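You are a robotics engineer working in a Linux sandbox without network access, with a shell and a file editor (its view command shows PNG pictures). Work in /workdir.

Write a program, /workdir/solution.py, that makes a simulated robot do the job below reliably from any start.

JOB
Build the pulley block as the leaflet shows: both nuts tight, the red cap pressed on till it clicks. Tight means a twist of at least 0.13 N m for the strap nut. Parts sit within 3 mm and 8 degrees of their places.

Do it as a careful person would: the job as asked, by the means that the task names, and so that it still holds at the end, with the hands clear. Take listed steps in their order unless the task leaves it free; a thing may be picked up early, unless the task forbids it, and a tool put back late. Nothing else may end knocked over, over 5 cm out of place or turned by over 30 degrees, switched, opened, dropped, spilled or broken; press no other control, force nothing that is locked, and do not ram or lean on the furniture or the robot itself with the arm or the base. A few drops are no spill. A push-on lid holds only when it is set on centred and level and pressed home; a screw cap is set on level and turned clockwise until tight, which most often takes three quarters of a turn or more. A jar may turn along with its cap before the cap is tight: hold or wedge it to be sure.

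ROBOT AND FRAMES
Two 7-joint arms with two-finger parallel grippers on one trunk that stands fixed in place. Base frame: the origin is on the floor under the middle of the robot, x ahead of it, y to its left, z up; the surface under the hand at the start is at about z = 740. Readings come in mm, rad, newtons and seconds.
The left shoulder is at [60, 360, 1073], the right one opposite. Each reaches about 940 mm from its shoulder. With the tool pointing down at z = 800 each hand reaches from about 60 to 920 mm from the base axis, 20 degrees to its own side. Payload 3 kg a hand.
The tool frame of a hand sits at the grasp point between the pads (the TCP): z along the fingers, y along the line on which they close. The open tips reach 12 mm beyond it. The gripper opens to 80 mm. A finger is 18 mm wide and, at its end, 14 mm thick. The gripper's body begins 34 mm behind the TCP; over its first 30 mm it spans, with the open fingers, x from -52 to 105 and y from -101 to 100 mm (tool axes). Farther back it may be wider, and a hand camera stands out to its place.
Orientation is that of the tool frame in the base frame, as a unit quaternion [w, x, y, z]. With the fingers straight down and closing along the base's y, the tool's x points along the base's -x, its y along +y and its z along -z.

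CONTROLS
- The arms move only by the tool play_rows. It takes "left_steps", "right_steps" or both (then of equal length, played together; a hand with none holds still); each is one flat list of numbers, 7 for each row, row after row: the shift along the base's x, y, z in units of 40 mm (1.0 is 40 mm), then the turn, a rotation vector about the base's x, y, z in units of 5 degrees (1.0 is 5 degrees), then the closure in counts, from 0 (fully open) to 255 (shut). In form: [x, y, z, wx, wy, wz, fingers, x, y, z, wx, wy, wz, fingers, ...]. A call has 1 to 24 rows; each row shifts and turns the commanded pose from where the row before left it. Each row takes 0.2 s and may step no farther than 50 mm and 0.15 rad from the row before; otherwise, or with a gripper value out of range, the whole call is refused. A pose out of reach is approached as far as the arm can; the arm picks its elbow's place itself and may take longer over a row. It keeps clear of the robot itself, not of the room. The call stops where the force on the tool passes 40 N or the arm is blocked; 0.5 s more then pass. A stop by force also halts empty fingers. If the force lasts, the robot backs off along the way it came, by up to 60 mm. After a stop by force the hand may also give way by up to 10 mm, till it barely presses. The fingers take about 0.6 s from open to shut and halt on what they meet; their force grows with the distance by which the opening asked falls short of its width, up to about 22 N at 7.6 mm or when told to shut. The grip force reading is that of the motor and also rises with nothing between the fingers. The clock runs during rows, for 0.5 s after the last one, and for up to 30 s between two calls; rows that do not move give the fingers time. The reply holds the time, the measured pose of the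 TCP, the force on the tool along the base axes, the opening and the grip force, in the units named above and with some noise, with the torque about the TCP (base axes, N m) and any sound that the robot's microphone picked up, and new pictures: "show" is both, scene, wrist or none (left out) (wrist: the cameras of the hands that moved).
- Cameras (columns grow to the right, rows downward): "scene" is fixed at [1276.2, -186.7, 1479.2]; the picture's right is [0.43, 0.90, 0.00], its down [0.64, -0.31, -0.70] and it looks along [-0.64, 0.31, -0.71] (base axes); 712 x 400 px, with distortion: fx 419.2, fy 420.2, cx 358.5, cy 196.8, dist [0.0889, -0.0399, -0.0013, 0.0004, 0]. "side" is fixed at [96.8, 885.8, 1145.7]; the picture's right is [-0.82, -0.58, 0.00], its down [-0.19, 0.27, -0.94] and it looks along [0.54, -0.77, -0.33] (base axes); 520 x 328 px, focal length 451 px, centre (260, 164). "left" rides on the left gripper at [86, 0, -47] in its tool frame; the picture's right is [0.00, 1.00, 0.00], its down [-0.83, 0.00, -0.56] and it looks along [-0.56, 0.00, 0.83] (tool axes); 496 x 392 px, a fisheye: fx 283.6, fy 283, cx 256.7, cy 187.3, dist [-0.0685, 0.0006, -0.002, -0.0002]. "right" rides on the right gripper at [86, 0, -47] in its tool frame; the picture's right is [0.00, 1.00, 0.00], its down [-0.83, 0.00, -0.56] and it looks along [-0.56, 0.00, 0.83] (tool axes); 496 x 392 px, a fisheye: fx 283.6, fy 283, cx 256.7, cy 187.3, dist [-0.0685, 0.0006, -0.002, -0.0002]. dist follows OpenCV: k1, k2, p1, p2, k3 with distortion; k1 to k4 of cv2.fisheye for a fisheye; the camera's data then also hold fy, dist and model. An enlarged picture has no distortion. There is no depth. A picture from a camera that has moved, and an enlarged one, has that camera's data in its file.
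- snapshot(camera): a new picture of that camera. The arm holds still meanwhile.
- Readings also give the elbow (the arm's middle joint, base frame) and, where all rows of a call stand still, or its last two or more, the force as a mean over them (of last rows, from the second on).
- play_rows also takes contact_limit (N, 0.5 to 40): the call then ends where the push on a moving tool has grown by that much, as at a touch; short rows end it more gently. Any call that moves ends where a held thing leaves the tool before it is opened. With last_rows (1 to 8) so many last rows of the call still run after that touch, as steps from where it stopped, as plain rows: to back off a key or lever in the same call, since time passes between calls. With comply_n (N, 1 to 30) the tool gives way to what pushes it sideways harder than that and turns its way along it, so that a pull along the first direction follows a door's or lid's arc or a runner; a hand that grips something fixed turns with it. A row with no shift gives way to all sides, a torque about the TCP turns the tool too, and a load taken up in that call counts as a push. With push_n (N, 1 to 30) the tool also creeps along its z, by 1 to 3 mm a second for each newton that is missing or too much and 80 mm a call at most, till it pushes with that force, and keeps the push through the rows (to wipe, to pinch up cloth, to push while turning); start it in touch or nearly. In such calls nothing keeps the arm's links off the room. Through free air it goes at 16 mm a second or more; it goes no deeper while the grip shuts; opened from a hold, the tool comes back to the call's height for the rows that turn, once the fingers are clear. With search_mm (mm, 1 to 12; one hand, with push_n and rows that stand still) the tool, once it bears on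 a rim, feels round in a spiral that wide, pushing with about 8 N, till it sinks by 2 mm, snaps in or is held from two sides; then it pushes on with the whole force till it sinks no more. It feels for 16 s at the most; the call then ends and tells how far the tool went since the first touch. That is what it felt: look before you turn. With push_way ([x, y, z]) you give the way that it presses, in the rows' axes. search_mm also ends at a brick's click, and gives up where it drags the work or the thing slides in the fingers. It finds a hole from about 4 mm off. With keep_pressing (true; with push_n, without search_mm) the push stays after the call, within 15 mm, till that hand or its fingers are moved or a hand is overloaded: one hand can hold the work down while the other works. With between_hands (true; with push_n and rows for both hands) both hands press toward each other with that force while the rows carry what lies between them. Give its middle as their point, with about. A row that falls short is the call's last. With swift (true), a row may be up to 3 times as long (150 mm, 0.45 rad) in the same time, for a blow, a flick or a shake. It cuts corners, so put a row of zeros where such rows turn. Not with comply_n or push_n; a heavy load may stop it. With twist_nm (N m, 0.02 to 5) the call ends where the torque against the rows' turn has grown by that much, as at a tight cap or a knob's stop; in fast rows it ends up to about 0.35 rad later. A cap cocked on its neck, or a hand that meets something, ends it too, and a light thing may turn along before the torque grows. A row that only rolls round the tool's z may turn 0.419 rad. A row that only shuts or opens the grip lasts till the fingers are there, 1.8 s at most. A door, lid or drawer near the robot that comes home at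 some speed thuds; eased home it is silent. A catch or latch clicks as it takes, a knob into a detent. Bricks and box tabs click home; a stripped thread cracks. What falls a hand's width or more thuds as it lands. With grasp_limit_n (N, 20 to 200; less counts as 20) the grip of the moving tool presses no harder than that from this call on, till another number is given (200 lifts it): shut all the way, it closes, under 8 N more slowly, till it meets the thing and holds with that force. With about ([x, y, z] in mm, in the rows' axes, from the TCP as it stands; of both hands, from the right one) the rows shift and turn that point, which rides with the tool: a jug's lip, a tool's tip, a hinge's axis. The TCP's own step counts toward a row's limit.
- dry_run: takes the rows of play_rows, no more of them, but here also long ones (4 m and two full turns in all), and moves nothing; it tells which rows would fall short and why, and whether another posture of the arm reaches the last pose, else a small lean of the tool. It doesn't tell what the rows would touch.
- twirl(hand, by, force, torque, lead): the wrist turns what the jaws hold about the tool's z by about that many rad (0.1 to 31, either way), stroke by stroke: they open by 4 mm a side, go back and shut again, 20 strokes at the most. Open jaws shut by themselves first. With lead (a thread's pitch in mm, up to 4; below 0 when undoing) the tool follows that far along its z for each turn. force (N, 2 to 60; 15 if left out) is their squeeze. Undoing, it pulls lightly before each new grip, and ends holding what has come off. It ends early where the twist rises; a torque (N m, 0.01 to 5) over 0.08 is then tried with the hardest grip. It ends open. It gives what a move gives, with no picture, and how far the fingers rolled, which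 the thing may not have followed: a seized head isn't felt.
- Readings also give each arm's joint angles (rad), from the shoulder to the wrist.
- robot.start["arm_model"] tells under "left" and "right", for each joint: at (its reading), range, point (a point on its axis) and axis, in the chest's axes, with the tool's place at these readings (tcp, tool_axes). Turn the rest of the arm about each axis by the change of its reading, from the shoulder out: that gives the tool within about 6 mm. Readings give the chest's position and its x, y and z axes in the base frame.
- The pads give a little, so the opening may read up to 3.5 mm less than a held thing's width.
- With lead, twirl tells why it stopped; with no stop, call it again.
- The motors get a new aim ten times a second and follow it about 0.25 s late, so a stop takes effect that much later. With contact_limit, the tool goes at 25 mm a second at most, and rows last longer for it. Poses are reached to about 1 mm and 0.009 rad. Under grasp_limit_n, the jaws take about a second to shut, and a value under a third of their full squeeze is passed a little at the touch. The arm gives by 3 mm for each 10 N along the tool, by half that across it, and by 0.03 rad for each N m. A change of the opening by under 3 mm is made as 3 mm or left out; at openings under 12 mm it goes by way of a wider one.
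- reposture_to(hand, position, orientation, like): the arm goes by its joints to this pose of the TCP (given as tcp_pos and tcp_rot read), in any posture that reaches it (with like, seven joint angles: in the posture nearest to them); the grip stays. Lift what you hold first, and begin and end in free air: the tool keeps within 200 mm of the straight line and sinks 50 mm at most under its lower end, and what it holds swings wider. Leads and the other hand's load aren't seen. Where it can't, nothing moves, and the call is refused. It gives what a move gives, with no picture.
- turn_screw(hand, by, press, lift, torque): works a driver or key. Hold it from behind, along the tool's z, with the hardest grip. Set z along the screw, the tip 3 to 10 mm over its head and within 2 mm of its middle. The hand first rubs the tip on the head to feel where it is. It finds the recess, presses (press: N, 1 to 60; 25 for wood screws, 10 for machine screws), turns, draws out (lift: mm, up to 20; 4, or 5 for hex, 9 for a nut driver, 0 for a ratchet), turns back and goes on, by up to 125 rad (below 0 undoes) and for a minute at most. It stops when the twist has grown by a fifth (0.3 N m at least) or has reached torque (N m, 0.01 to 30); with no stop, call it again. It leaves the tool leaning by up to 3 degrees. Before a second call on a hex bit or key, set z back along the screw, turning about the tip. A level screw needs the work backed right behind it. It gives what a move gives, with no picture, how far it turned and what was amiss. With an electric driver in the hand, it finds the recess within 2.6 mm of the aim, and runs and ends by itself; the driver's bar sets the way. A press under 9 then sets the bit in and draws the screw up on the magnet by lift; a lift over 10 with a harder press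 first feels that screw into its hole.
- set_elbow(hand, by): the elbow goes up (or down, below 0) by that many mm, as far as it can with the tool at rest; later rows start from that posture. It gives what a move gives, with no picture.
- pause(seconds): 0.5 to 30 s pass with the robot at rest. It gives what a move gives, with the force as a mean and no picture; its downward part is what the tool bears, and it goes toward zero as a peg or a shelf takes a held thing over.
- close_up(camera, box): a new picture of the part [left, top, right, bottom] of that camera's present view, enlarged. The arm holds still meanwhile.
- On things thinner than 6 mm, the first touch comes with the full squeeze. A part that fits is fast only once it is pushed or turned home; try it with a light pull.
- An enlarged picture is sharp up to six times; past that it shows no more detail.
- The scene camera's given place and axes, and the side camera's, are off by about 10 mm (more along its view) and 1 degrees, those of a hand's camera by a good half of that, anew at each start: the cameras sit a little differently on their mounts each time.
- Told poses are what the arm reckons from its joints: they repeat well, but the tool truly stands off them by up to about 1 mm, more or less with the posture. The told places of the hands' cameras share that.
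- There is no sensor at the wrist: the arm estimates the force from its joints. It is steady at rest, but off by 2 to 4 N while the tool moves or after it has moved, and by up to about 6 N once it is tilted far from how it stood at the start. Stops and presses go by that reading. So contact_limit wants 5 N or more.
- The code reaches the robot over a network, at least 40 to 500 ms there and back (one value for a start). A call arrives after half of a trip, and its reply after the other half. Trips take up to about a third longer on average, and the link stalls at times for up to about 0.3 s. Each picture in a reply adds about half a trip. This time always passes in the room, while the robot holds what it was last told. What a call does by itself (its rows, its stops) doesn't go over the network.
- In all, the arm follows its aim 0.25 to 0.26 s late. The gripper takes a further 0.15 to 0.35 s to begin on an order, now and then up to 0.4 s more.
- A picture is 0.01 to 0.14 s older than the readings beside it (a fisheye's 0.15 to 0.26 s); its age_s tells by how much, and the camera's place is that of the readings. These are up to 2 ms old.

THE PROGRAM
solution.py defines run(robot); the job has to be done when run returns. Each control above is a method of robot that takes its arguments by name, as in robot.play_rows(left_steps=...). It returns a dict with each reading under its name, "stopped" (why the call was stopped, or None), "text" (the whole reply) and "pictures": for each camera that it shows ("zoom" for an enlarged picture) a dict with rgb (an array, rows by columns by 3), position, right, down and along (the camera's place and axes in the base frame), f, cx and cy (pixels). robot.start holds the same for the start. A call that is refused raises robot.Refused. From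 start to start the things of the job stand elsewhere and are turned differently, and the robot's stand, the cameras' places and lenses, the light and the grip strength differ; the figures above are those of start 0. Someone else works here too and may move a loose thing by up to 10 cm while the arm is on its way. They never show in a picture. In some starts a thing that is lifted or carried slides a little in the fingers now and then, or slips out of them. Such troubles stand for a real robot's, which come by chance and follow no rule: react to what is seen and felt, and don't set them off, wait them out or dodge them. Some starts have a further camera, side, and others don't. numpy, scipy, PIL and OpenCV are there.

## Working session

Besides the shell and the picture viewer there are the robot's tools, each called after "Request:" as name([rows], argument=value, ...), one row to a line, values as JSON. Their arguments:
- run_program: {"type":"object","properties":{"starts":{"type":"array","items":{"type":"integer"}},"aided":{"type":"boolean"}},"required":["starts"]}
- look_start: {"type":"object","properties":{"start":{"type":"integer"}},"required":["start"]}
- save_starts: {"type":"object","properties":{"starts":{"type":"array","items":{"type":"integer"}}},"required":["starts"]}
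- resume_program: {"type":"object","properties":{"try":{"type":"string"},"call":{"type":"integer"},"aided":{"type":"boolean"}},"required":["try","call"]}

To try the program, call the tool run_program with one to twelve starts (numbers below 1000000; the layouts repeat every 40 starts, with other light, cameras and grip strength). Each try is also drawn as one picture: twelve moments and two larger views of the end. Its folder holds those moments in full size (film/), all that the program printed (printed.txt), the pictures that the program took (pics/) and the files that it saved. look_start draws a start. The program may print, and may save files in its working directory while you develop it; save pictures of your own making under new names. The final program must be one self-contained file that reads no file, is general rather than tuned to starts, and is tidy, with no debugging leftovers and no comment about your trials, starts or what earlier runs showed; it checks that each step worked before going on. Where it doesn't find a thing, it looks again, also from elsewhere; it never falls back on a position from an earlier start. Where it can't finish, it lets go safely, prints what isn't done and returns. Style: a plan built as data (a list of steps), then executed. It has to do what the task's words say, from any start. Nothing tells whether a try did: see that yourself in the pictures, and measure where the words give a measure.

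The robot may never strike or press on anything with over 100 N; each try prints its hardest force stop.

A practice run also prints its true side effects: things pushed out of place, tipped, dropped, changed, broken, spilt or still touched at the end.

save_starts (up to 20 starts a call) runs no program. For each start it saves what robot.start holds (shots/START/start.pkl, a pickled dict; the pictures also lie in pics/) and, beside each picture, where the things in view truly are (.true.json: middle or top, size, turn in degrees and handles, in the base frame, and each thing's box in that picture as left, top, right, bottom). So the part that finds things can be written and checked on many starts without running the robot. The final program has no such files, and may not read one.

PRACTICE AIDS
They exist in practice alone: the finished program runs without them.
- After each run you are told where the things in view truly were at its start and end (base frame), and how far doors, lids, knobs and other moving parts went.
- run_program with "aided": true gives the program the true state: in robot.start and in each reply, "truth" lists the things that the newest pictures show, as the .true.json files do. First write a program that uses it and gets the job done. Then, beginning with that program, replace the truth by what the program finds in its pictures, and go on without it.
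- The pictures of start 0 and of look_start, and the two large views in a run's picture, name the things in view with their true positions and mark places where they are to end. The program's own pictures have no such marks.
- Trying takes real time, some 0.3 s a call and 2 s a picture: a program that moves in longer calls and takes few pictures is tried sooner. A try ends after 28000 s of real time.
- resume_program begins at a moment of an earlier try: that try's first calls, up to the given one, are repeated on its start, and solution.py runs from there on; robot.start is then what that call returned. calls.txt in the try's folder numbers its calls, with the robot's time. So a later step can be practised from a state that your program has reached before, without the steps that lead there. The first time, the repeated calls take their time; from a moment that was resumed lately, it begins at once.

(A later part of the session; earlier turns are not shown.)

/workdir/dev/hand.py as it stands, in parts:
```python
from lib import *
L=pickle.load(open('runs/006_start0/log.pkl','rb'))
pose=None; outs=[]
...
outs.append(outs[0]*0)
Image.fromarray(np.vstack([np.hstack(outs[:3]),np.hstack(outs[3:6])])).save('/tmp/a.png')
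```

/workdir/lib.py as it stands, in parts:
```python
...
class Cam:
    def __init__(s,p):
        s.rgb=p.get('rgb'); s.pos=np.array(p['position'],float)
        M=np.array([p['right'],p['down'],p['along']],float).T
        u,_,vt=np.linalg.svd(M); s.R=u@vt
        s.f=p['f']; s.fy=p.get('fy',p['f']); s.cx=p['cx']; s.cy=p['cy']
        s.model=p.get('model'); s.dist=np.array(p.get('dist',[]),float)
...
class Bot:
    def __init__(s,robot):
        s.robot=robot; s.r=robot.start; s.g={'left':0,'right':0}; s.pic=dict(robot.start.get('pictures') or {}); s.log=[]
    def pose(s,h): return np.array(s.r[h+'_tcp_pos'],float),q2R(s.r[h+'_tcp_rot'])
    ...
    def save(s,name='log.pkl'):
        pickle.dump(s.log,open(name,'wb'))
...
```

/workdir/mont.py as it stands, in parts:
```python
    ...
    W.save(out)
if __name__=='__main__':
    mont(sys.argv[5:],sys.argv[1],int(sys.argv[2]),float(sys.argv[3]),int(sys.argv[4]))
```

Request:
run_program(starts=[0])

```text
start 0: the program crashed; ended at 0 s after 0 calls; force stops 0; side effects: none; picture: runs/007_start0/film.png
truly, at the start (base frame, mm): bronze bush middle [556.0, 257.0, 756.0], turned 112.0 degrees; white sheave middle [597.0, 464.0, 753.0], turned -74.0 degrees; black spacer middle [617.0, 342.0, 756.0], turned -172.0 degrees; black spacer middle [611.0, 391.0, 756.0], turned 176.0 degrees; teak cheek middle [610.0, -168.0, 760.0], turned -90.0 degrees; bronze bush middle [850.0, 266.0, 756.0], turned 56.0 degrees; white sheave middle [749.0, 485.0, 747.0], turned -83.0 degrees; small becket eye middle [622.0, 129.0, 755.0], turned -174.0 degrees; large head eye middle [602.0, 64.0, 755.0], turned -168.0 degrees; teak cheek middle [715.0, -168.0, 760.0], turned -90.0 degrees; bronze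 bush middle [626.0, 260.0, 756.0], turned -99.0 degrees; white sheave middle [735.0, 376.0, 756.0], turned -105.0 degrees; black spacer middle [698.0, 475.0, 748.0], turned -3.0 degrees; black spacer middle [775.0, 303.0, 756.0], turned 47.0 degrees; teak cheek middle [820.0, -168.0, 760.0], turned -90.0 degrees; steel strap middle [825.0, 100.0, 759.0], turned -90.0 degrees
truly, at the end (base frame, mm): bronze bush middle [556.0, 257.0, 756.0], turned 112.0 degrees; white sheave middle [597.0, 464.0, 753.0], turned -74.0 degrees; black spacer middle [617.0, 342.0, 756.0], turned -172.0 degrees; black spacer middle [611.0, 391.0, 756.0], turned 176.0 degrees; teak cheek middle [610.0, -168.0, 760.0], turned -90.0 degrees; bronze bush middle [850.0, 266.0, 756.0], turned 56.0 degrees; white sheave middle [749.0, 485.0, 747.0], turned -83.0 degrees; small becket eye middle [622.0, 129.0, 755.0], turned -174.0 degrees; large head eye middle [602.0, 64.0, 755.0], turned -168.0 degrees; teak cheek middle [715.0, -168.0, 760.0], turned -90.0 degrees; bronze bush middle [626.0, 260.0, 756.0], turned -99.0 degrees; white sheave middle [735.0, 376.0, 756.0], turned -105.0 degrees; black spacer middle [698.0, 475.0, 748.0], turned -3.0 degrees; black spacer middle [775.0, 303.0, 756.0], turned 47.0 degrees; teak cheek middle [820.0, -168.0, 760.0], turned -90.0 degrees; steel strap middle [825.0, 100.0, 759.0], turned -90.0 degrees
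Traceback (most recent call last):
  File "solution.py", line 1, in <module>
    from lib import *
ModuleNotFoundError: No module named 'lib'
```

```bash
cd /workdir; sed -i "1i import sys; sys.path.insert(0,'/workdir')" solution.py
```

```text
(no output)
```

Request:
run_program(starts=[0])

```text
start 0: the program ran to its end; ended at 97 s after 87 calls; force stops 0; side effects: none; picture: runs/008_start0/film.png
truly, at the start (base frame, mm): bronze bush middle [556.0, 257.0, 756.0], turned 112.0 degrees; white sheave middle [597.0, 464.0, 753.0], turned -74.0 degrees; black spacer middle [617.0, 342.0, 756.0], turned -172.0 degrees; black spacer middle [611.0, 391.0, 756.0], turned 176.0 degrees; teak cheek middle [610.0, -168.0, 760.0], turned -90.0 degrees; bronze bush middle [850.0, 266.0, 756.0], turned 56.0 degrees; white sheave middle [749.0, 485.0, 747.0], turned -83.0 degrees; small becket eye middle [622.0, 129.0, 755.0], turned -174.0 degrees; large head eye middle [602.0, 64.0, 755.0], turned -168.0 degrees; teak cheek middle [715.0, -168.0, 760.0], turned -90.0 degrees; bronze bush middle [626.0, 260.0, 756.0], turned -99.0 degrees; white sheave middle [735.0, 376.0, 756.0], turned -105.0 degrees; black spacer middle [698.0, 475.0, 748.0], turned -3.0 degrees; black spacer middle [775.0, 303.0, 756.0], turned 47.0 degrees; teak cheek middle [820.0, -168.0, 760.0], turned -90.0 degrees; steel strap middle [825.0, 100.0, 759.0], turned -90.0 degrees
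truly, at the end (base frame, mm): bronze bush middle [556.0, 257.0, 756.0], turned 112.0 degrees; white sheave middle [597.0, 464.0, 753.0], turned -74.0 degrees; black spacer middle [617.0, 342.0, 756.0], turned -172.0 degrees; black spacer middle [611.0, 391.0, 756.0], turned 176.0 degrees; teak cheek middle [610.0, -168.0, 760.0], turned -90.0 degrees; bronze bush middle [850.0, 266.0, 756.0], turned 56.0 degrees; white sheave middle [749.0, 485.0, 747.0], turned -83.0 degrees; small becket eye middle [622.0, 129.0, 755.0], turned -174.0 degrees; large head eye middle [602.0, 64.0, 755.0], turned -168.0 degrees; teak cheek middle [715.0, -168.0, 760.0], turned -90.0 degrees; bronze bush middle [626.0, 260.0, 756.0], turned -99.0 degrees; white sheave middle [735.0, 376.0, 756.0], turned -105.0 degrees; black spacer middle [698.0, 475.0, 748.0], turned -3.0 degrees; black spacer middle [775.0, 303.0, 756.0], turned 47.0 degrees; teak cheek middle [820.0, -168.0, 760.0], turned -90.0 degrees; steel strap middle [825.0, 100.0, 759.0], turned -90.0 degrees
```

```bash
cd /workdir; cat > dev/showlog.py <<'EOF'
import sys
from lib import *
L=pickle.load(open(sys.argv[1]+'/log.pkl','rb'))
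tags=sys.argv[2].split(',')
ims=[]
for tag,r in L:
    if tag in tags:
        im=np.ascontiguousarray(list(r['pictures'].values())[0]['rgb'][::-1,::-1]); im=cv2.resize(im,(330,330),interpolation=cv2.INTER_AREA); cv2.putText(im,tag,(3,15),0,0.5,(255,255,0)); ims.append(im)
while len(ims)%6: ims.append(ims[0]*0)
Image.fromarray(np.vstack([np.hstack(ims[i:i+6]) for i in range(0,len(ims),6)])).save('/tmp/a.png')
EOF
./py dev/showlog.py $(ls -d runs/* | tail -1) cal_right,cal_left,pin0,pinL,pinR,jig,strap
```

```text
(no output)
```

View /tmp/a.png

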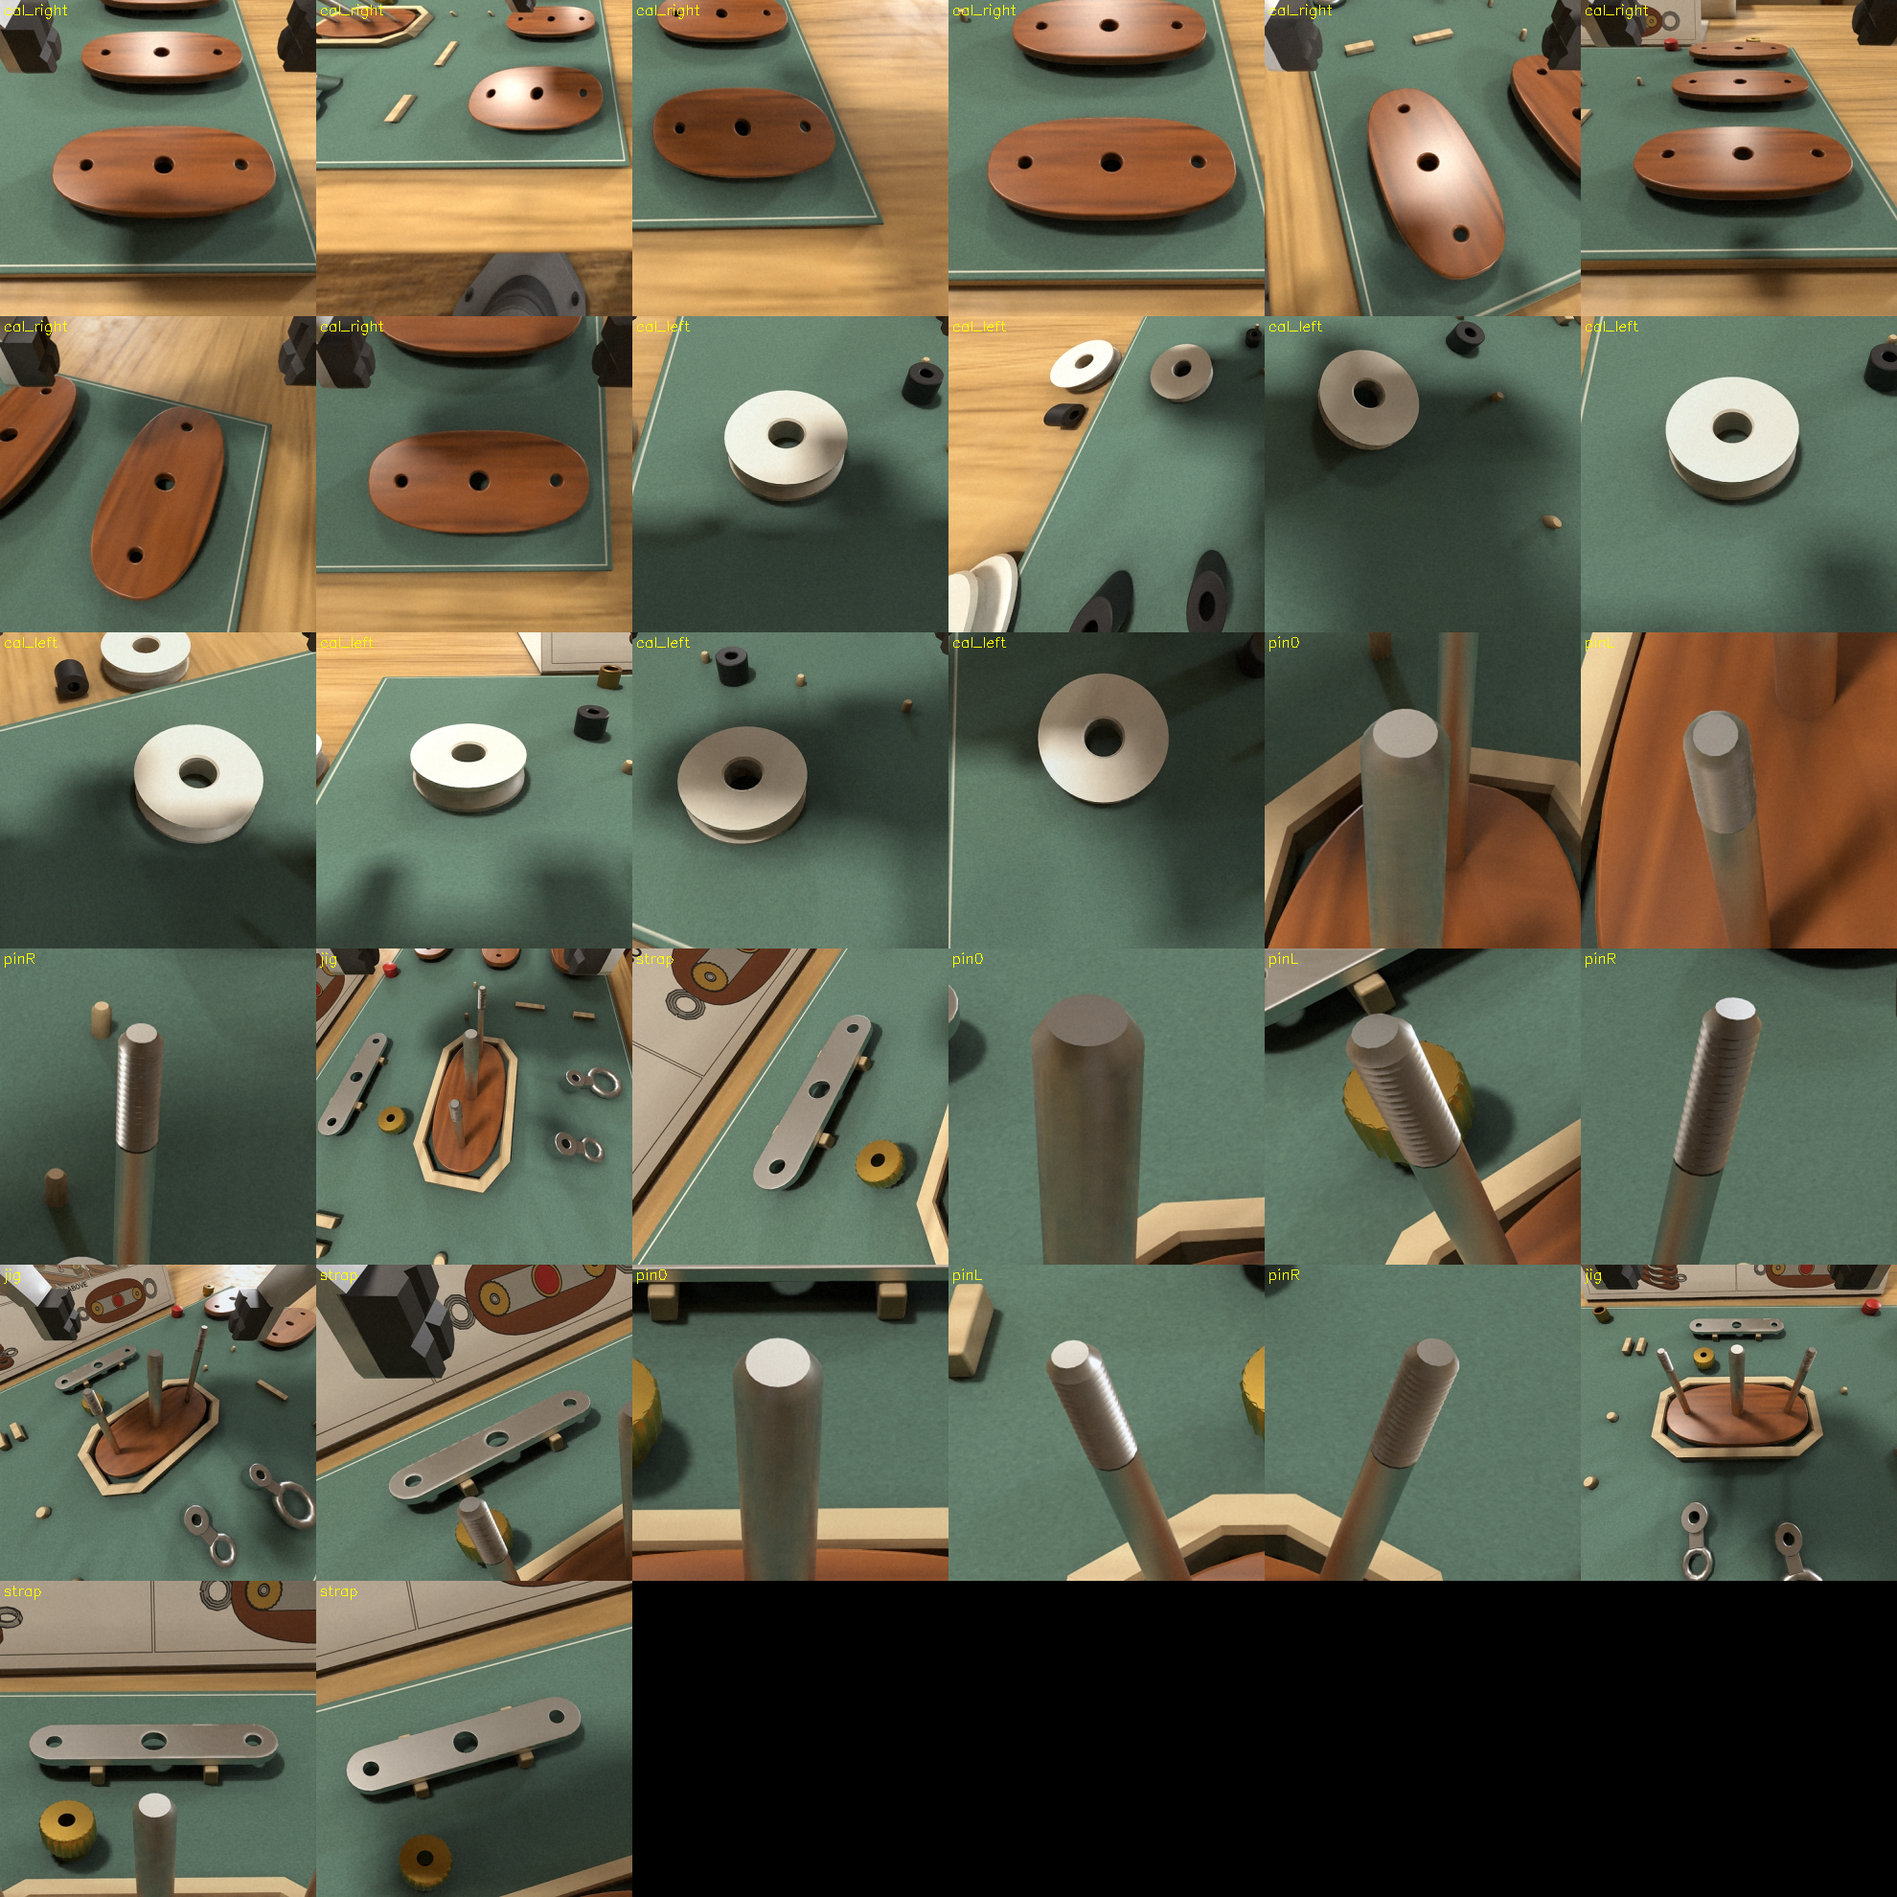

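```bash
mkdir -p /workdir/src; cd /workdir; cat > src/a_geometry.py <<'EOF'
"""Builds the pulley block of the leaflet with two arms and their hand cameras.

Lengths are in mm and poses are 4 x 4 matrices. The frame of a part has its origin in the middle of its
underside and its z along its bore.
"""
import itertools
from dataclasses import dataclass, field

import cv2
import numpy as np
from scipy.spatial.transform import Rotation

# ---------------------------------------------------------------- poses

UP = np.array([0.0, 0.0, 1.0])


def unit(v):
    v = np.asarray(v, float)
    return v / np.maximum(np.linalg.norm(v, axis=-1, keepdims=True), 1e-12)


def pose(at=(0, 0, 0), turn=None):
    T = np.eye(4)
    T[:3, 3] = at
    if turn is not None:
        T[:3, :3] = turn
    return T


def about(axis, degrees):
    return Rotation.from_rotvec(unit(axis) * np.radians(degrees)).as_matrix()


def rotvec(R):
    return Rotation.from_matrix(R).as_rotvec()


def inverse(T):
    return pose(-T[:3, :3].T @ T[:3, 3], T[:3, :3].T)


def carry(T, points):
    return np.asarray(points, float) @ T[:3, :3].T + T[:3, 3]


def shifted(T, by):
    return pose(T[:3, 3] + by, T[:3, :3])


def twisted(T, twist):
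    """T shifted by the first three numbers and turned about its origin by the last three."""
    return pose(T[:3, 3] + twist[:3], Rotation.from_rotvec(twist[3:]).as_matrix() @ T[:3, :3])


def swing(a, b):
    """The shortest turn that takes direction a to direction b."""
    axis = np.cross(a, b)
    if np.linalg.norm(axis) < 1e-9:
        axis = np.cross(a, [0.3, 0.5, 0.8])
    return about(axis, angle(a, b))


def angle(a, b):
    return float(np.degrees(np.arccos(np.clip(unit(a) @ unit(b), -1, 1))))


def heading(v):
    return float(np.degrees(np.arctan2(v[1], v[0])))


def wrap(degrees, period=360):
    return (degrees + period / 2) % period - period / 2


def hand_turn(yaw=0.0, pitch=0.0, roll=0.0):
    """Fingers down with the camera toward the robot; a positive pitch lowers the camera."""
    return about(UP, yaw) @ about((1, 0, 0), roll) @ about((0, -1, 0), pitch) @ np.diag([-1.0, 1.0, -1.0])


EOF
cat > src/b_shapes.py <<'EOF'
# ---------------------------------------------------------------- shapes


class Wall:
    """A profile of (offset, z) points swept round a point or a convex outline; side -1 makes it a bore."""

    def __init__(self, profile, at=(0, 0), outline=None, side=1, creases=True):
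        self.offset, self.z = np.array(profile, float).T
        self.at, self.side, self.creases, self.outline = np.array(at, float), side, creases, outline
        if outline is None:
            turns = np.linspace(0, 2 * np.pi, 36 if self.offset.max() < 15 else 72, endpoint=False)
            self.outward = np.c_[np.cos(turns), np.sin(turns)]
            self.path = 0 * self.outward + self.at
        else:
            along = unit(np.roll(outline, -1, 0) - np.roll(outline, 1, 0))
            self.outward = np.c_[along[:, 1], -along[:, 0]]
            self.path = outline + self.at
        self.support = (self.path * self.outward).sum(1)

    def gap(self, points):
        if self.outline is None:
            out = np.hypot(points[..., 0] - self.at[0], points[..., 1] - self.at[1])
        else:
            out = (points[..., :2] @ self.outward[::2].T - self.support[::2]).max(-1)
        return self.side * (out - np.interp(points[..., 2], self.z, self.offset))

    def samples(self):
        """Rows of point, tangent, the normals of the two faces that meet there, and whether they form a crease."""
        out = np.c_[self.outward, np.zeros(len(self.path))]
        along = np.cross(UP, out)
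        rings = [np.c_[self.path + o * self.outward, np.full(len(out), z)] for o, z in zip(self.offset, self.z)]
        slopes = unit(np.c_[np.diff(self.z), -np.diff(self.offset)]) * self.side
        faces = [0 * out - UP] + [a * out + b * UP for a, b in slopes] + [0 * out + UP]
        rows = []
        for ring, below, above in zip(rings, faces, faces[1:]):
            crease = self.creases & ((below * above).sum(1) < 0.9)
            rows.append(np.c_[ring, along, below, above, crease])
        for low, high, face in zip(rings, rings[1:], faces[1:]):
            count = int(np.linalg.norm(high[0] - low[0]) / 1.2) if self.side > 0 else 0
            before, after = face + np.roll(face, 1, 0), face + np.roll(face, -1, 0)
            for share in (np.arange(count) + 0.5) / max(count, 1):
                rows.append(np.c_[low + share * (high - low), unit(high - low), before, after, np.zeros(len(out))])
        return np.vstack(rows)


class Shape:
    """A solid made of pieces, each an outer wall followed by its bores."""

    def __init__(self, *pieces):
        self.pieces = pieces
        rows = np.vstack([wall.samples() for piece in pieces for wall in piece])
        self.points, self.tangents, self.face_a, self.face_b = (rows[:, k:k + 3] for k in (0, 3, 6, 9))
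        self.crease = rows[:, 12] > 0
        self.low, self.high = self.points.min(0), self.points.max(0)
        self.middle = (self.low + self.high) / 2
        self.radius = np.linalg.norm(self.points - self.middle, axis=1).max()
        outer = np.vstack([piece[0].samples()[:, :3] for piece in pieces])
        self.skin = outer[np.unique(np.round(outer / 3), axis=0, return_index=True)[1]]

    def gap(self, points):
        """Roughly the distance to the solid, below zero inside."""
        z = points[..., 2]
        return np.min([np.max([piece[0].z[0] - z, z - piece[0].z[-1]] + [wall.gap(points) for wall in piece], 0)
                       for piece in self.pieces], 0)

    def edges(self, eye):
        """Points and tangents of the creases and contours that can be seen from eye."""
        sight = eye - self.points
        a, b = (self.face_a * sight).sum(1) > 0, (self.face_b * sight).sum(1) > 0
        keep = np.flatnonzero((a != b) | (self.crease & a))
        steps = np.geomspace(0.4, 2 * self.radius, 14)
        rays = self.points[keep, None] + unit(sight[keep])[:, None] * steps[:, None]
        keep = keep[self.gap(rays).min(1) > -0.1]
        return self.points[keep], self.tangents[keep]


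def barrel(radius, height, chamfer, at=(0, 0)):
    return Wall([(radius - chamfer, 0), (radius, chamfer), (radius, height - chamfer), (radius - chamfer, height)], at)


def bore(radius, height, chamfer, at=(0, 0)):
    return Wall([(radius + chamfer, 0), (radius, chamfer), (radius, height - chamfer), (radius + chamfer, height)],
                at, side=-1)


def evenly(outline, count=96):
    closed = np.vstack([outline, outline[:1]])
    run = np.r_[0, np.cumsum(np.linalg.norm(np.diff(closed, axis=0), axis=1))]
    at = np.linspace(0, run[-1], count, endpoint=False)
    return np.c_[np.interp(at, run, closed[:, 0]), np.interp(at, run, closed[:, 1])]


def oval(half_length, half_width, power):
    t = np.linspace(0, 2 * np.pi, 720, endpoint=False)
    c = np.c_[np.cos(t), np.sin(t)]
    return evenly(np.sign(c) * np.abs(c) ** (2 / power) * [half_length, half_width])


def stadium(half_length, radius):
    t = np.linspace(0, 2 * np.pi, 180, endpoint=False) + 0.01
    return evenly(np.c_[radius * np.cos(t) + np.sign(np.cos(t)) * (half_length - radius), radius * np.sin(t)])


EOF
cat > src/d_vision.py <<'EOF'
# ---------------------------------------------------------------- pictures

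BINS = 8


def camera_pose(picture):
    u, _, vt = np.linalg.svd(np.array([picture["right"], picture["down"], picture["along"]], float).T)
    return pose(picture["position"], u @ vt)


class View:
    """A picture, with the camera's told pose corrected by mount."""

    def __init__(self, picture, mount=np.eye(4)):
        self.told = camera_pose(picture)
        self.pose = self.told @ mount
        self.focal = np.array([picture["f"], picture.get("fy", picture["f"])], float)
        self.centre = np.array([picture["cx"], picture["cy"]], float)
        self.model, self.dist = picture.get("model"), picture.get("dist")
        self.rgb = np.ascontiguousarray(picture["rgb"][..., :3])
        self.size = np.array(self.rgb.shape[1::-1])
        self.slopes = None

    @property
    def eye(self):
        return self.pose[:3, 3]

    def project(self, points):
        q = carry(inverse(self.pose), points)
        if self.model == "fisheye":
            r = np.hypot(q[..., 0], q[..., 1]) + 1e-9
            t = np.arctan2(r, q[..., 2])
            flat = q[..., :2] * (t * np.polyval([*self.dist[::-1], 1], t * t) / r)[..., None]
        else:
            flat = q[..., :2] / np.maximum(q[..., 2:], 1e-3)
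        return flat * self.focal + self.centre

    def inside(self, pixels, border=2):
        return ((pixels > border) & (pixels < self.size - 1 - border)).all(-1)

    def rates(self, points):
        """How the pixels of these points move with them: an array of 2 x 3 matrices."""
        here = self.project(points)
        return np.stack([self.project(points + 0.01 * axis) - here for axis in np.eye(3)], -1) / 0.01

    def scale(self, point):
        """Pixels for each mm at this point."""
        return float(np.linalg.svd(self.rates(np.array([point], float))[0], compute_uv=False)[1])

    def colours(self, points):
        pixels = self.project(points).astype(np.float32)
        flat = pixels.reshape(-1, pixels.shape[-2], 2)
        return cv2.remap(self.rgb, flat, None, cv2.INTER_LINEAR).reshape(*pixels.shape[:-1], 3)

    def gradients(self):
        """The structure tensor of the log colours (trace, and the doubled direction as a vector), in units of grain."""
        if self.slopes is None:
            image = cv2.GaussianBlur(np.log(self.rgb.astype(np.float32) + 30), (0, 0), 1.0)
            gx, gy = (cv2.Scharr(image, cv2.CV_32F, dx, 1 - dx, scale=1 / 32) for dx in (1, 0))
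            tensor = np.dstack([(gx * gx + gy * gy).sum(2), (gx * gx - gy * gy).sum(2), 2 * (gx * gy).sum(2)])
            self.slopes = tensor / max(12 * float(np.median(tensor[..., 0])), 4e-4)
        return self.slopes

    def edge_maps(self, shrink):
        """For each direction, how near a thin edge of that direction is, at 1 / shrink of the resolution."""
        tensor = self.gradients()
        power = np.hypot(tensor[..., 1], tensor[..., 2])
        way = np.arctan2(tensor[..., 2], tensor[..., 1]) / 2
        grid = np.dstack(np.meshgrid(*(np.arange(n, dtype=np.float32) for n in self.size)))
        step = np.dstack([np.cos(way), np.sin(way)])
        crest = power / (power + 1)
        for sign in (1, -1):
            crest *= power >= cv2.remap(power, grid + sign * step, None, cv2.INTER_LINEAR)
        maps = []
        for k in range(BINS):
            layer = crest * np.cos(way - k * np.pi / BINS) ** 12
            layer = cv2.dilate(layer, np.ones((shrink, shrink), np.uint8))[::shrink, ::shrink]
            maps.append(np.maximum(layer, 0.65 * cv2.dilate(layer, np.ones((3, 3), np.uint8))))
        return np.array(maps)


def model_edges(view, shape, T, hidden=None):
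    """The model's edge points that this view should show, with their pixels and the normals there."""
    points, tangents = shape.edges(carry(inverse(T), view.eye))
    points, tangents = carry(T, points), tangents @ T[:3, :3].T
    if hidden is not None:
        keep = ~hidden(view, points)
        points, tangents = points[keep], tangents[keep]
    pixels = view.project(points)
    along = unit(view.project(points + 0.01 * tangents) - pixels)
    return points, pixels, np.c_[-along[:, 1], along[:, 0]]


def spot(view, shape, guesses, reach, hidden=None, grain=0.4):
    """Slides the model's edges over the picture, up to reach from each guess; (score, pose), the best first."""
    scale = view.scale(carry(guesses[0], shape.middle))
    shrink = max(1, int(round(grain * scale)))
    far = int(np.ceil(reach * scale / shrink))
    pad = 2 * far + 1
    maps = np.pad(view.edge_maps(shrink), ((0, 0), (pad, pad), (pad, pad)))
    windows = np.lib.stride_tricks.sliding_window_view(maps, (pad, pad), (1, 2))
    found = []
    for T in guesses:
        _, pixels, normals = model_edges(view, shape, T, hidden)
        if len(pixels) < 12:
            continue
        some = np.linspace(0, len(pixels) - 1, min(len(pixels), 160)).astype(int)
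        corner = np.clip(np.round(pixels[some] / shrink).astype(int) + pad - far, 0, np.array(windows.shape[2:0:-1]) - 1)
        bins = np.round(np.arctan2(normals[some, 1], normals[some, 0]) / np.pi * BINS).astype(int) % BINS
        score = windows[bins, corner[:, 1], corner[:, 0]].mean(0)
        row, column = np.unravel_index(score.argmax(), score.shape)
        found.append((float(score.max()), T, (np.array([column, row]) - far) * shrink))
    return sorted(found, key=lambda item: -item[0])


def slid(view, T, point, shift, normal=UP):
    """T moved across normal so that the picture of point moves by shift."""
    target = view.project(point) + shift
    moved = np.array(point, float)
    for _ in range(3):
        rates = np.vstack([view.rates(moved[None])[0], normal])
        moved += np.linalg.solve(rates, np.r_[target - view.project(moved), 0])
    return shifted(T, moved - point)


def crests(view, pixels, normals, reach):
    """Offsets along each normal, and how surely a like-turned edge lies at each."""
    steps = np.arange(-reach, reach + 1, dtype=float)
    line = (pixels[:, None] + normals[:, None] * steps[:, None]).astype(np.float32)
    tensor = cv2.remap(view.gradients(), line, None, cv2.INTER_LINEAR)
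    doubled = np.c_[normals[:, 0] ** 2 - normals[:, 1] ** 2, 2 * normals[:, 0] * normals[:, 1]]
    aligned = np.maximum((tensor[..., 1:] * doubled[:, None]).sum(-1), 0)
    height = np.sqrt(aligned)
    before, here, after = height[:, :-2], height[:, 1:-1], height[:, 2:]
    power = aligned[:, 1:-1]
    sure = ((here > before) & (here >= after)) * power / (power + 1) * (power / (tensor[:, 1:-1, 0] + 1e-6)) ** 2
    return steps[1:-1] + np.clip(0.5 * (after - before) / (2 * here - before - after + 1e-9), -0.5, 0.5), sure


@dataclass
class Fit:
    pose: np.ndarray
    support: float
    mount: np.ndarray
    misfit: float


def fit_edges(views, shape, T, spread, shifts=None, hidden=None, mount_spread=None, widths=(0.7, 0.5, 0.35, 0.25)):
    """Fits the pose to the edges in the views.

    spread is the doubt in T (three lengths, three angles in degrees, about the shape's middle). Each view may sit
    a little off, as the arm's told pose does; with mount_spread the camera's mount is fitted as well.
    """
    start = centre = T @ pose(shape.middle)
    offset = pose(-shape.middle)
    shifts = np.zeros((len(views), 2)) if shifts is None else np.array(shifts, float)
    scales = [view.scale(centre[:3, 3]) for view in views]
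    mount = first_mount = inverse(views[0].told) @ views[0].pose
    to_radians = np.repeat([1, np.pi / 180], 3)
    doubt = np.r_[spread * to_radians, (mount_spread or [1e-4] * 6) * to_radians, np.repeat(scales, 2) * 0.12]
    finest = [max(0.1, 0.9 / scale) for scale in scales]
    supports = [0.0]
    for width in [*widths, 0.17, 0.12, 0, 0, 0]:
        error = np.r_[centre[:3, 3] - start[:3, 3], rotvec(centre[:3, :3] @ start[:3, :3].T),
                      mount[:3, 3] - first_mount[:3, 3], rotvec(mount[:3, :3] @ first_mount[:3, :3].T), shifts.ravel()]
        normal_matrix, pull = np.diag(doubt ** -2.0), -error / doubt ** 2
        supports = []
        for k, (view, scale) in enumerate(zip(views, scales)):
            points, pixels, normals = model_edges(view, shape, centre @ offset, hidden)
            pixels = pixels + shifts[k]
            keep = view.inside(pixels)
            if keep.sum() < 8:
                supports.append(0.0)
                continue
            points, pixels, normals = points[keep], pixels[keep], normals[keep]
            sigma = max(width, finest[k]) * scale
            offsets, sure = crests(view, pixels, normals, int(3 * sigma) + 2)
            weights = sure * np.exp(-0.5 * (offsets / sigma) ** 2)
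            total = weights.sum(1)
            target = (weights * offsets).sum(1) / (total + 1e-9)
            supports.append(float((sure * np.exp(-0.125 * (offsets / sigma) ** 2)).max(1).mean()))
            rate = np.einsum("nij,ni->nj", view.rates(points), normals)
            rows = np.zeros((len(points), len(doubt)))
            rows[:, :6] = np.c_[rate, np.cross(points - centre[:3, 3], rate)]
            rows[:, 6:12] = -np.c_[rate @ view.told[:3, :3], np.cross(points - view.eye, rate) @ view.told[:3, :3]]
            rows[:, 12 + 2 * k:14 + 2 * k] = normals
            weight = total / (total + 0.15) / (1.5 * sigma) ** 2
            normal_matrix += rows.T @ (rows * weight[:, None])
            pull += rows.T @ (weight * target)
        step = np.linalg.solve(normal_matrix, pull)
        centre = twisted(centre, step[:6])
        shifts += step[12:].reshape(-1, 2)
        if mount_spread:
            mount = twisted(mount, step[6:12])
            for view in views:
                view.pose = view.told @ mount
    misfit = float(np.max(np.linalg.norm(shifts, axis=1) / scales))
    return Fit(centre @ offset, float(np.mean(supports)), mount, misfit)


EOF
cat > build.sh <<'EOF'
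#!/bin/bash
cd /workdir; cat src/*.py > kit.py
EOF
chmod +x build.sh; ./build.sh
cat > dev/dv.py <<'EOF'
from kit import *
import pickle
from PIL import Image
def load(run):
    L=pickle.load(open(f'/workdir/runs/{run}/log.pkl','rb')); D={}
    for tag,r in L:
        if tag and r.get('pictures'): D.setdefault(tag,[]).append(list(r['pictures'].values())[0])
    return D
def draw(view,shape,T,hidden=None,size=None,text='',shift=(0,0),crop=True):
    _,px,_=model_edges(view,shape,T,hidden); px=px+shift
    im=view.rgb.copy(); k=1.0; o=np.zeros(2)
    if size:
        if crop and len(px):
            lo,hi=px.min(0),px.max(0); c=(lo+hi)/2; r=(hi-lo).max()*0.62+3
        else: c=view.size/2; r=view.size.max()/2
        k=size/2/r; o=c-r
        im=cv2.warpAffine(im,np.array([[k,0,-o[0]*k],[0,k,-o[1]*k]]),(size,size),flags=cv2.INTER_CUBIC)
    for p in (px-o)*k: cv2.circle(im,tuple(np.round(p*16).astype(int)),14,(255,0,255),-1,cv2.LINE_AA,4)
    im=np.ascontiguousarray(im[::-1,::-1]); 
    for i,t in enumerate(text.split('\n')): cv2.putText(im,t,(3,14+15*i),0,0.45,(255,255,0),1,cv2.LINE_AA)
    return im
def sheet(ims,cols,out='/tmp/a.png'):
    ims=list(ims)
    while len(ims)%cols: ims.append(ims[0]*0)
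    Image.fromarray(np.vstack([np.hstack(ims[i:i+cols]) for i in range(0,len(ims),cols)])).save(out)
np.set_printoptions(precision=2,suppress=True,linewidth=160)
EOF
cat > dev/cal0.py <<'EOF'
from dv import *
D=load('008_start0')
sheave=Shape([Wall([(28,0),(28,1.5),(23,7),(28,12.5),(28,14)]),bore(8.3,14,0.8)])
cheek=Shape([Wall([(0,0),(0,7)],outline=oval(63,29.5,2.6)),bore(5.5,7,0.5),bore(3.5,7,0.5,(44,0)),bore(3.5,7,0.5,(-44,0))])
ims=[];M={}
for h,shape,T in (('left',sheave,pose((735,376,749))),('right',cheek,pose((610,-168,757),about(UP,90)))):
    views=[View(p) for p in D['cal_'+h]]
    s=[spot(v,shape,[T],12)[0] for v in views]
    print([round(x[0],2) for x in s])
    F=fit_edges(views,shape,T,[5,5,5,1,1,1],[x[2] for x in s],mount_spread=[5,5,5,.7,.7,.7],widths=(1.5,1.5,1,1,.7,.5,.35,.25))
    print(F.pose[:3,3],F.pose[:3,2],F.support,F.misfit,F.mount[:3,3],np.degrees(rotvec(F.mount[:3,:3])))
    M[h]=F.mount
    ims+=[draw(v,shape,F.pose,size=480) for v in views[::2]]
pickle.dump(M,open('/tmp/M.pkl','wb'))
sheet(ims,4)
EOF
time ./py dev/cal0.py
```

```text
[0.42, 0.5, 0.49, 0.47, 0.37, 0.45, 0.37, 0.4]
[735.58 376.35 748.99] [-0. -0.  1.] 0.7995464888705757 0.5959457274596849 [-0.15 -3.12  5.6 ] [ 0.34 -0.38  0.1 ]
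[0.53, 0.58, 0.58, 0.55, 0.44, 0.54, 0.45, 0.51]
[ 609.52 -166.97  756.02] [0.03 0.   1.  ] 0.724996080385772 0.38598508402972825 [ 4.32  0.96 -0.38] [ 0.15 -0.04  0.02]
real	0m4.405s
user	0m4.135s
sys	0m0.311s
```

View /tmp/a.png

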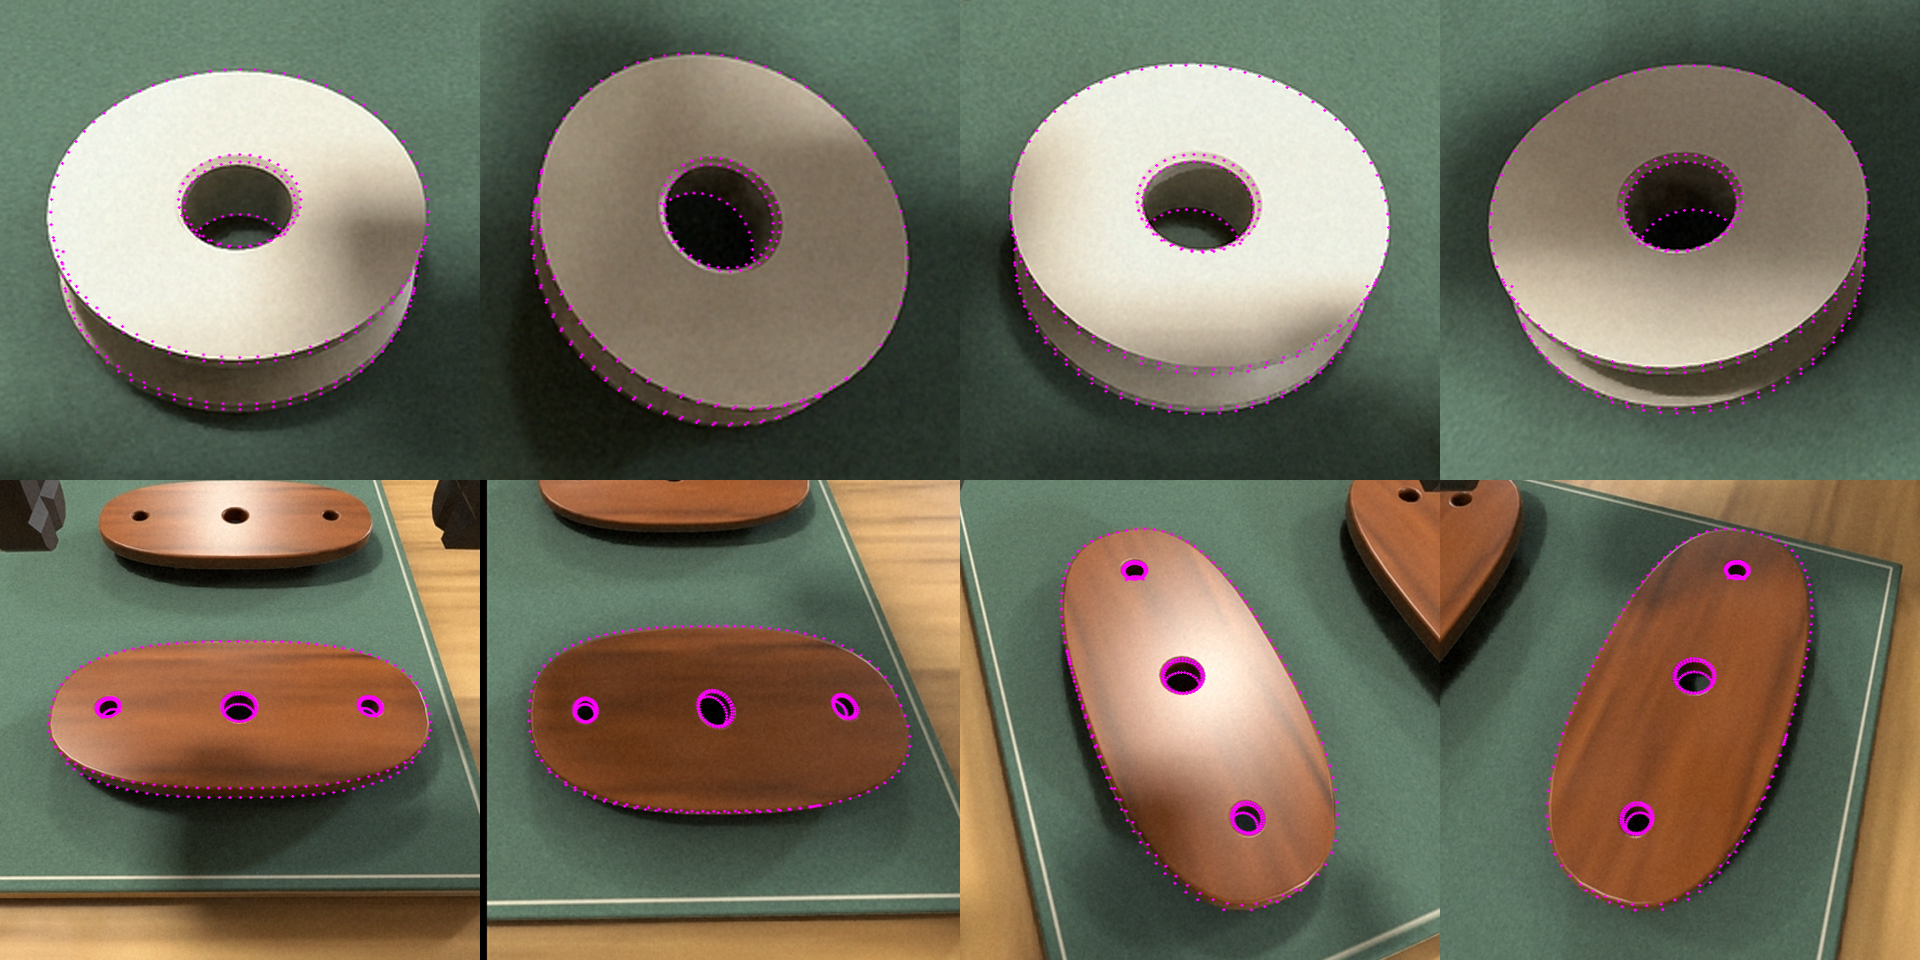

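```bash
cd /workdir; cat > dev/cal1.py <<'EOF'
from dv import *
D=load('008_start0'); M=pickle.load(open('/tmp/M.pkl','rb'))
sheave=Shape([Wall([(28,0),(28,1.5),(23,7),(28,12.5),(28,14)]),bore(8.3,14,0.8)])
cheek=Shape([Wall([(0,0),(0,7)],outline=oval(63,29.5,2.6)),bore(5.5,7,0.5),bore(3.5,7,0.5,(44,0)),bore(3.5,7,0.5,(-44,0))])
for h,shape,T in (('left',sheave,pose((735.58,376.35,749))),('right',cheek,pose((609.5,-167,756),about(UP,90)))):
  for p in D['cal_'+h]:
    v=View(p,M[h])
    F=fit_edges([v],shape,T,[3,3,3,3,3,3],widths=(1,.7,.5,.35,.25))
    d=F.pose[:3,3]-T[:3,3]; s=unit(T[:3,3]-v.eye)
    print(h,d,'along',round(d@s,2),'across',d-s*(d@s),np.degrees(F.pose[:2,2]),round(F.support,2),round(v.scale(T[:3,3]),1),p['age_s'])
L=pickle.load(open('runs/008_start0/log.pkl','rb'))
for i,(tag,r) in enumerate(L):
    if tag.startswith('cal'):
        h=tag[4:]; q=L[i-1][1]
        T=pose(q[h+'_tcp_pos'],Rotation.from_quat(np.roll(q[h+'_tcp_rot'],-1)).as_matrix())
        X=inverse(T)@camera_pose(r['pictures']['zoom'])
        print(h,X[:3,3],np.degrees(np.arctan2(X[0,2],X[2,2])),np.array(q[h+'_joint angles']))
EOF
./py dev/cal1.py
```

```text
left [-0.28  0.39 -0.12] along -0.08 across [-0.23  0.39 -0.18] [-0.28 -0.28] 0.8 3.2 0.195
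left [-0.07 -0.17 -0.41] along 0.28 across [-0.18 -0.26 -0.17] [-0.18  0.3 ] 0.8 1.5 0.214
left [-0.28  0.    0.22] along -0.29 across [-0.19 -0.07 -0.05] [ 0.36 -0.2 ] 0.86 2.5 0.195
left [ 0.23 -0.11 -0.32] along 0.39 across [-0.   -0.11 -0.  ] [-0.24  0.01] 0.82 3.5 0.184
left [0.13 0.16 0.18] along -0.03 across [0.14 0.18 0.15] [ 0.03 -0.16] 0.77 3.3 0.191
left [0.09 0.61 0.08] along 0.03 across [0.07 0.61 0.1 ] [-0.23  0.11] 0.71 3.1 0.19
left [ 0.15 -0.03  0.22] along -0.12 across [ 0.18 -0.09  0.12] [0.17 0.07] 0.82 3.3 0.183
left [ 0.28 -0.64 -0.45] along 0.5 across [ 0.18 -0.64  0.04] [-1.24 -0.22] 0.85 3.4 0.187
right [ 0.29  0.09 -0.17] along 0.3 across [0.14 0.1  0.08] [1.65 0.  ] 0.73 2.7 0.207
right [-0.2   0.15  0.54] along -0.5 across [-0.08  0.3   0.08] [2.8  0.27] 0.74 1.6 0.216
right [-0.36 -0.33  0.13] along -0.1 across [-0.34 -0.36  0.04] [3.06 0.08] 0.75 2.2 0.225
right [ 0.29 -0.02 -0.32] along 0.42 across [ 0.07 -0.01  0.04] [1.39 0.14] 0.75 3.0 0.227
right [ 0.03  0.43 -0.41] along 0.56 across [-0.08  0.16  0.07] [ 3.67 -0.62] 0.71 2.7 0.2
right [ 0.7  -0.13 -0.32] along 0.74 across [ 0.14 -0.11  0.17] [0.67 0.02] 0.72 2.6 0.206
right [ 0.29  0.02 -0.24] along 0.24 across [ 0.26  0.14 -0.03] [1.32 0.35] 0.74 2.7 0.213
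right [-0.13 -0.06  0.02] along -0.02 across [-0.13 -0.06 -0.  ] [ 3.51 -0.39] 0.7 2.6 0.219
right [ 84.4    0.37 -48.2 ] -34.20022609752745 [ 0.3   0.45  0.04  2.1  -0.03  0.6   0.35]
right [ 84.3    0.37 -48.43] -34.302133699011904 [ 0.22  0.55  0.02  1.96 -0.02  0.64  0.25]
right [ 84.4    0.19 -48.  ] -34.1872349952667 [ 0.34  0.54  0.04  1.84 -0.03  0.76  0.4 ]
right [ 84.21   0.06 -48.21] -34.032883439657205 [ 0.31  0.28  0.04  2.21 -0.02  0.65  0.36]
right [ 84.37   0.48 -48.05] -34.20801213832409 [ 0.12  0.46  0.22  2.09 -0.17  0.61 -0.77]
right [ 84.32  -0.05 -47.7 ] -34.20060360510198 [ 0.78  0.41 -0.42  2.4  -0.14  0.02  0.57]
right [ 84.38   0.15 -48.03] -34.142304247336526 [ 0.77  0.49 -0.43  2.09  0.35  0.63  1.32]
right [ 84.07   0.26 -48.09] -34.2198739537493 [ 0.39  0.84 -0.16  1.4   0.24  1.43  0.16]
left [ 86.     0.27 -48.67] -34.2302618637147 [-0.01  0.62 -0.02  1.8   0.02  0.72 -0.04]
left [ 85.49  -0.21 -48.52] -34.2927627034274 [ 0.05  0.78 -0.01  1.54  0.01  0.83  0.03]
left [ 85.61  -0.01 -48.72] -34.14878716017755 [-0.06  0.71 -0.03  1.54  0.02  0.88 -0.09]
left [ 85.31  -0.03 -48.24] -34.163306644268964 [-0.01  0.45 -0.02  1.93  0.01  0.76 -0.04]
left [ 85.46  -0.07 -48.53] -34.217376688970404 [ 0.17  0.63 -0.22  1.79  0.2   0.74  1.07]
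left [ 85.13  -0.2  -48.56] -34.12678220745046 [-0.08  0.51  0.04  2.16 -0.1   0.08  0.05]
left [ 85.38   0.07 -48.88] -34.16550322076818 [-0.37  0.66  0.38  1.78 -0.34  0.76 -1.03]
left [ 85.29   0.22 -48.67] -34.116838169843525 [ 0.04  1.33 -0.2   0.5   0.17  1.84 -0.06]
```

```bash
cd /workdir; cat > dev/meas.py <<'EOF'
from dv import *
D=load('008_start0'); M=pickle.load(open('/tmp/M.pkl','rb'))
def ortho(v,c,r,n=480,ax=((-1,0,0),(0,-1,0)),grid=2):
    t=(np.arange(n)-n/2+.5)*2*r/n
    P=np.array(c,float)+t[:,None,None]*np.array(ax[0])+t[None,:,None]*np.array(ax[1])
    uv=v.project(P).astype(np.float32); im=cv2.remap(v.rgb,uv,None,cv2.INTER_CUBIC)
    im=(255*(im/255.)**0.7).astype(np.uint8); ov=im.copy()
    for g in np.arange(-(r//grid)*grid,r,grid):
        x=int(round(g/(2*r)*n+n/2-.5)); cv2.line(ov,(x,0),(x,n),(0,255,255),1); cv2.line(ov,(0,x),(n,x),(0,255,255),1)
        if round(g/grid)%2==0: cv2.putText(im,'%g'%g,(x+1,10),0,.35,(255,255,255)); cv2.putText(im,'%g'%g,(1,x-1),0,.35,(255,255,255))
    return cv2.addWeighted(im,.8,ov,.2,0)
def disc(r): return Shape([Wall([(r,-0.01),(r,0)])])
def tri(views,r,c,reach=5):
    S=disc(r); T=pose(c); s=[spot(v,S,[T],reach,grain=.2)[0] for v in views]
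    F=fit_edges(views,S,T,[5,5,5,.1,.1,.1],[x[2] for x in s]); print(r,F.pose[:3,3],round(F.support,2),round(F.misfit,2)); return F.pose[:3,3]
if __name__=='__main__':
  ims=[]
  for tag,h,r,c,R in (('pin0','left',3.5,(715,100,838),12),('pinL','left',1.9,(715,144,838),8),('pinR','left',1.9,(715,56,838),8),('bush','left',7.4,(626,260,763),12),('spacer','left',8.4,(617,342,764),12),('nut','left',2.7,(768,133,765),14),('washer','right',10,(566,137,752),14),('cap','right',9,(858,-73,760),14)):
    vs=[View(p,M[h]) for p in D[tag]]; print(tag,end=' ')
    c=tri(vs,r,c,6); v=vs[-1 if tag!='bush' else 1]
    ims.append(ortho(v,c,R))
    d=c-v.eye; d[2]=0; d=unit(d)
    ims.append(ortho(v,c-[0,0,8],14,ax=(-UP,np.cross(d,UP))))
  sheet(ims,4)
EOF
./py dev/meas.py
```

```text
pin0 3.5 [715.46 100.24 843.96] 0.85 0.22
pinL 1.9 [715.33 144.22 842.93] 0.79 0.27
pinR 1.9 [715.49  56.31 842.97] 0.84 0.19
bush 7.4 [626.15 260.72 764.04] 0.76 0.28
spacer 8.4 [616.9  342.32 764.45] 0.81 0.36
nut 2.7 [762.35 137.81 774.55] 0.17 0.09
washer 10 [564.52 141.67 750.17] 0.3 0.24
cap 9 [860.17 -71.38 760.79] 0.47 0.27
```

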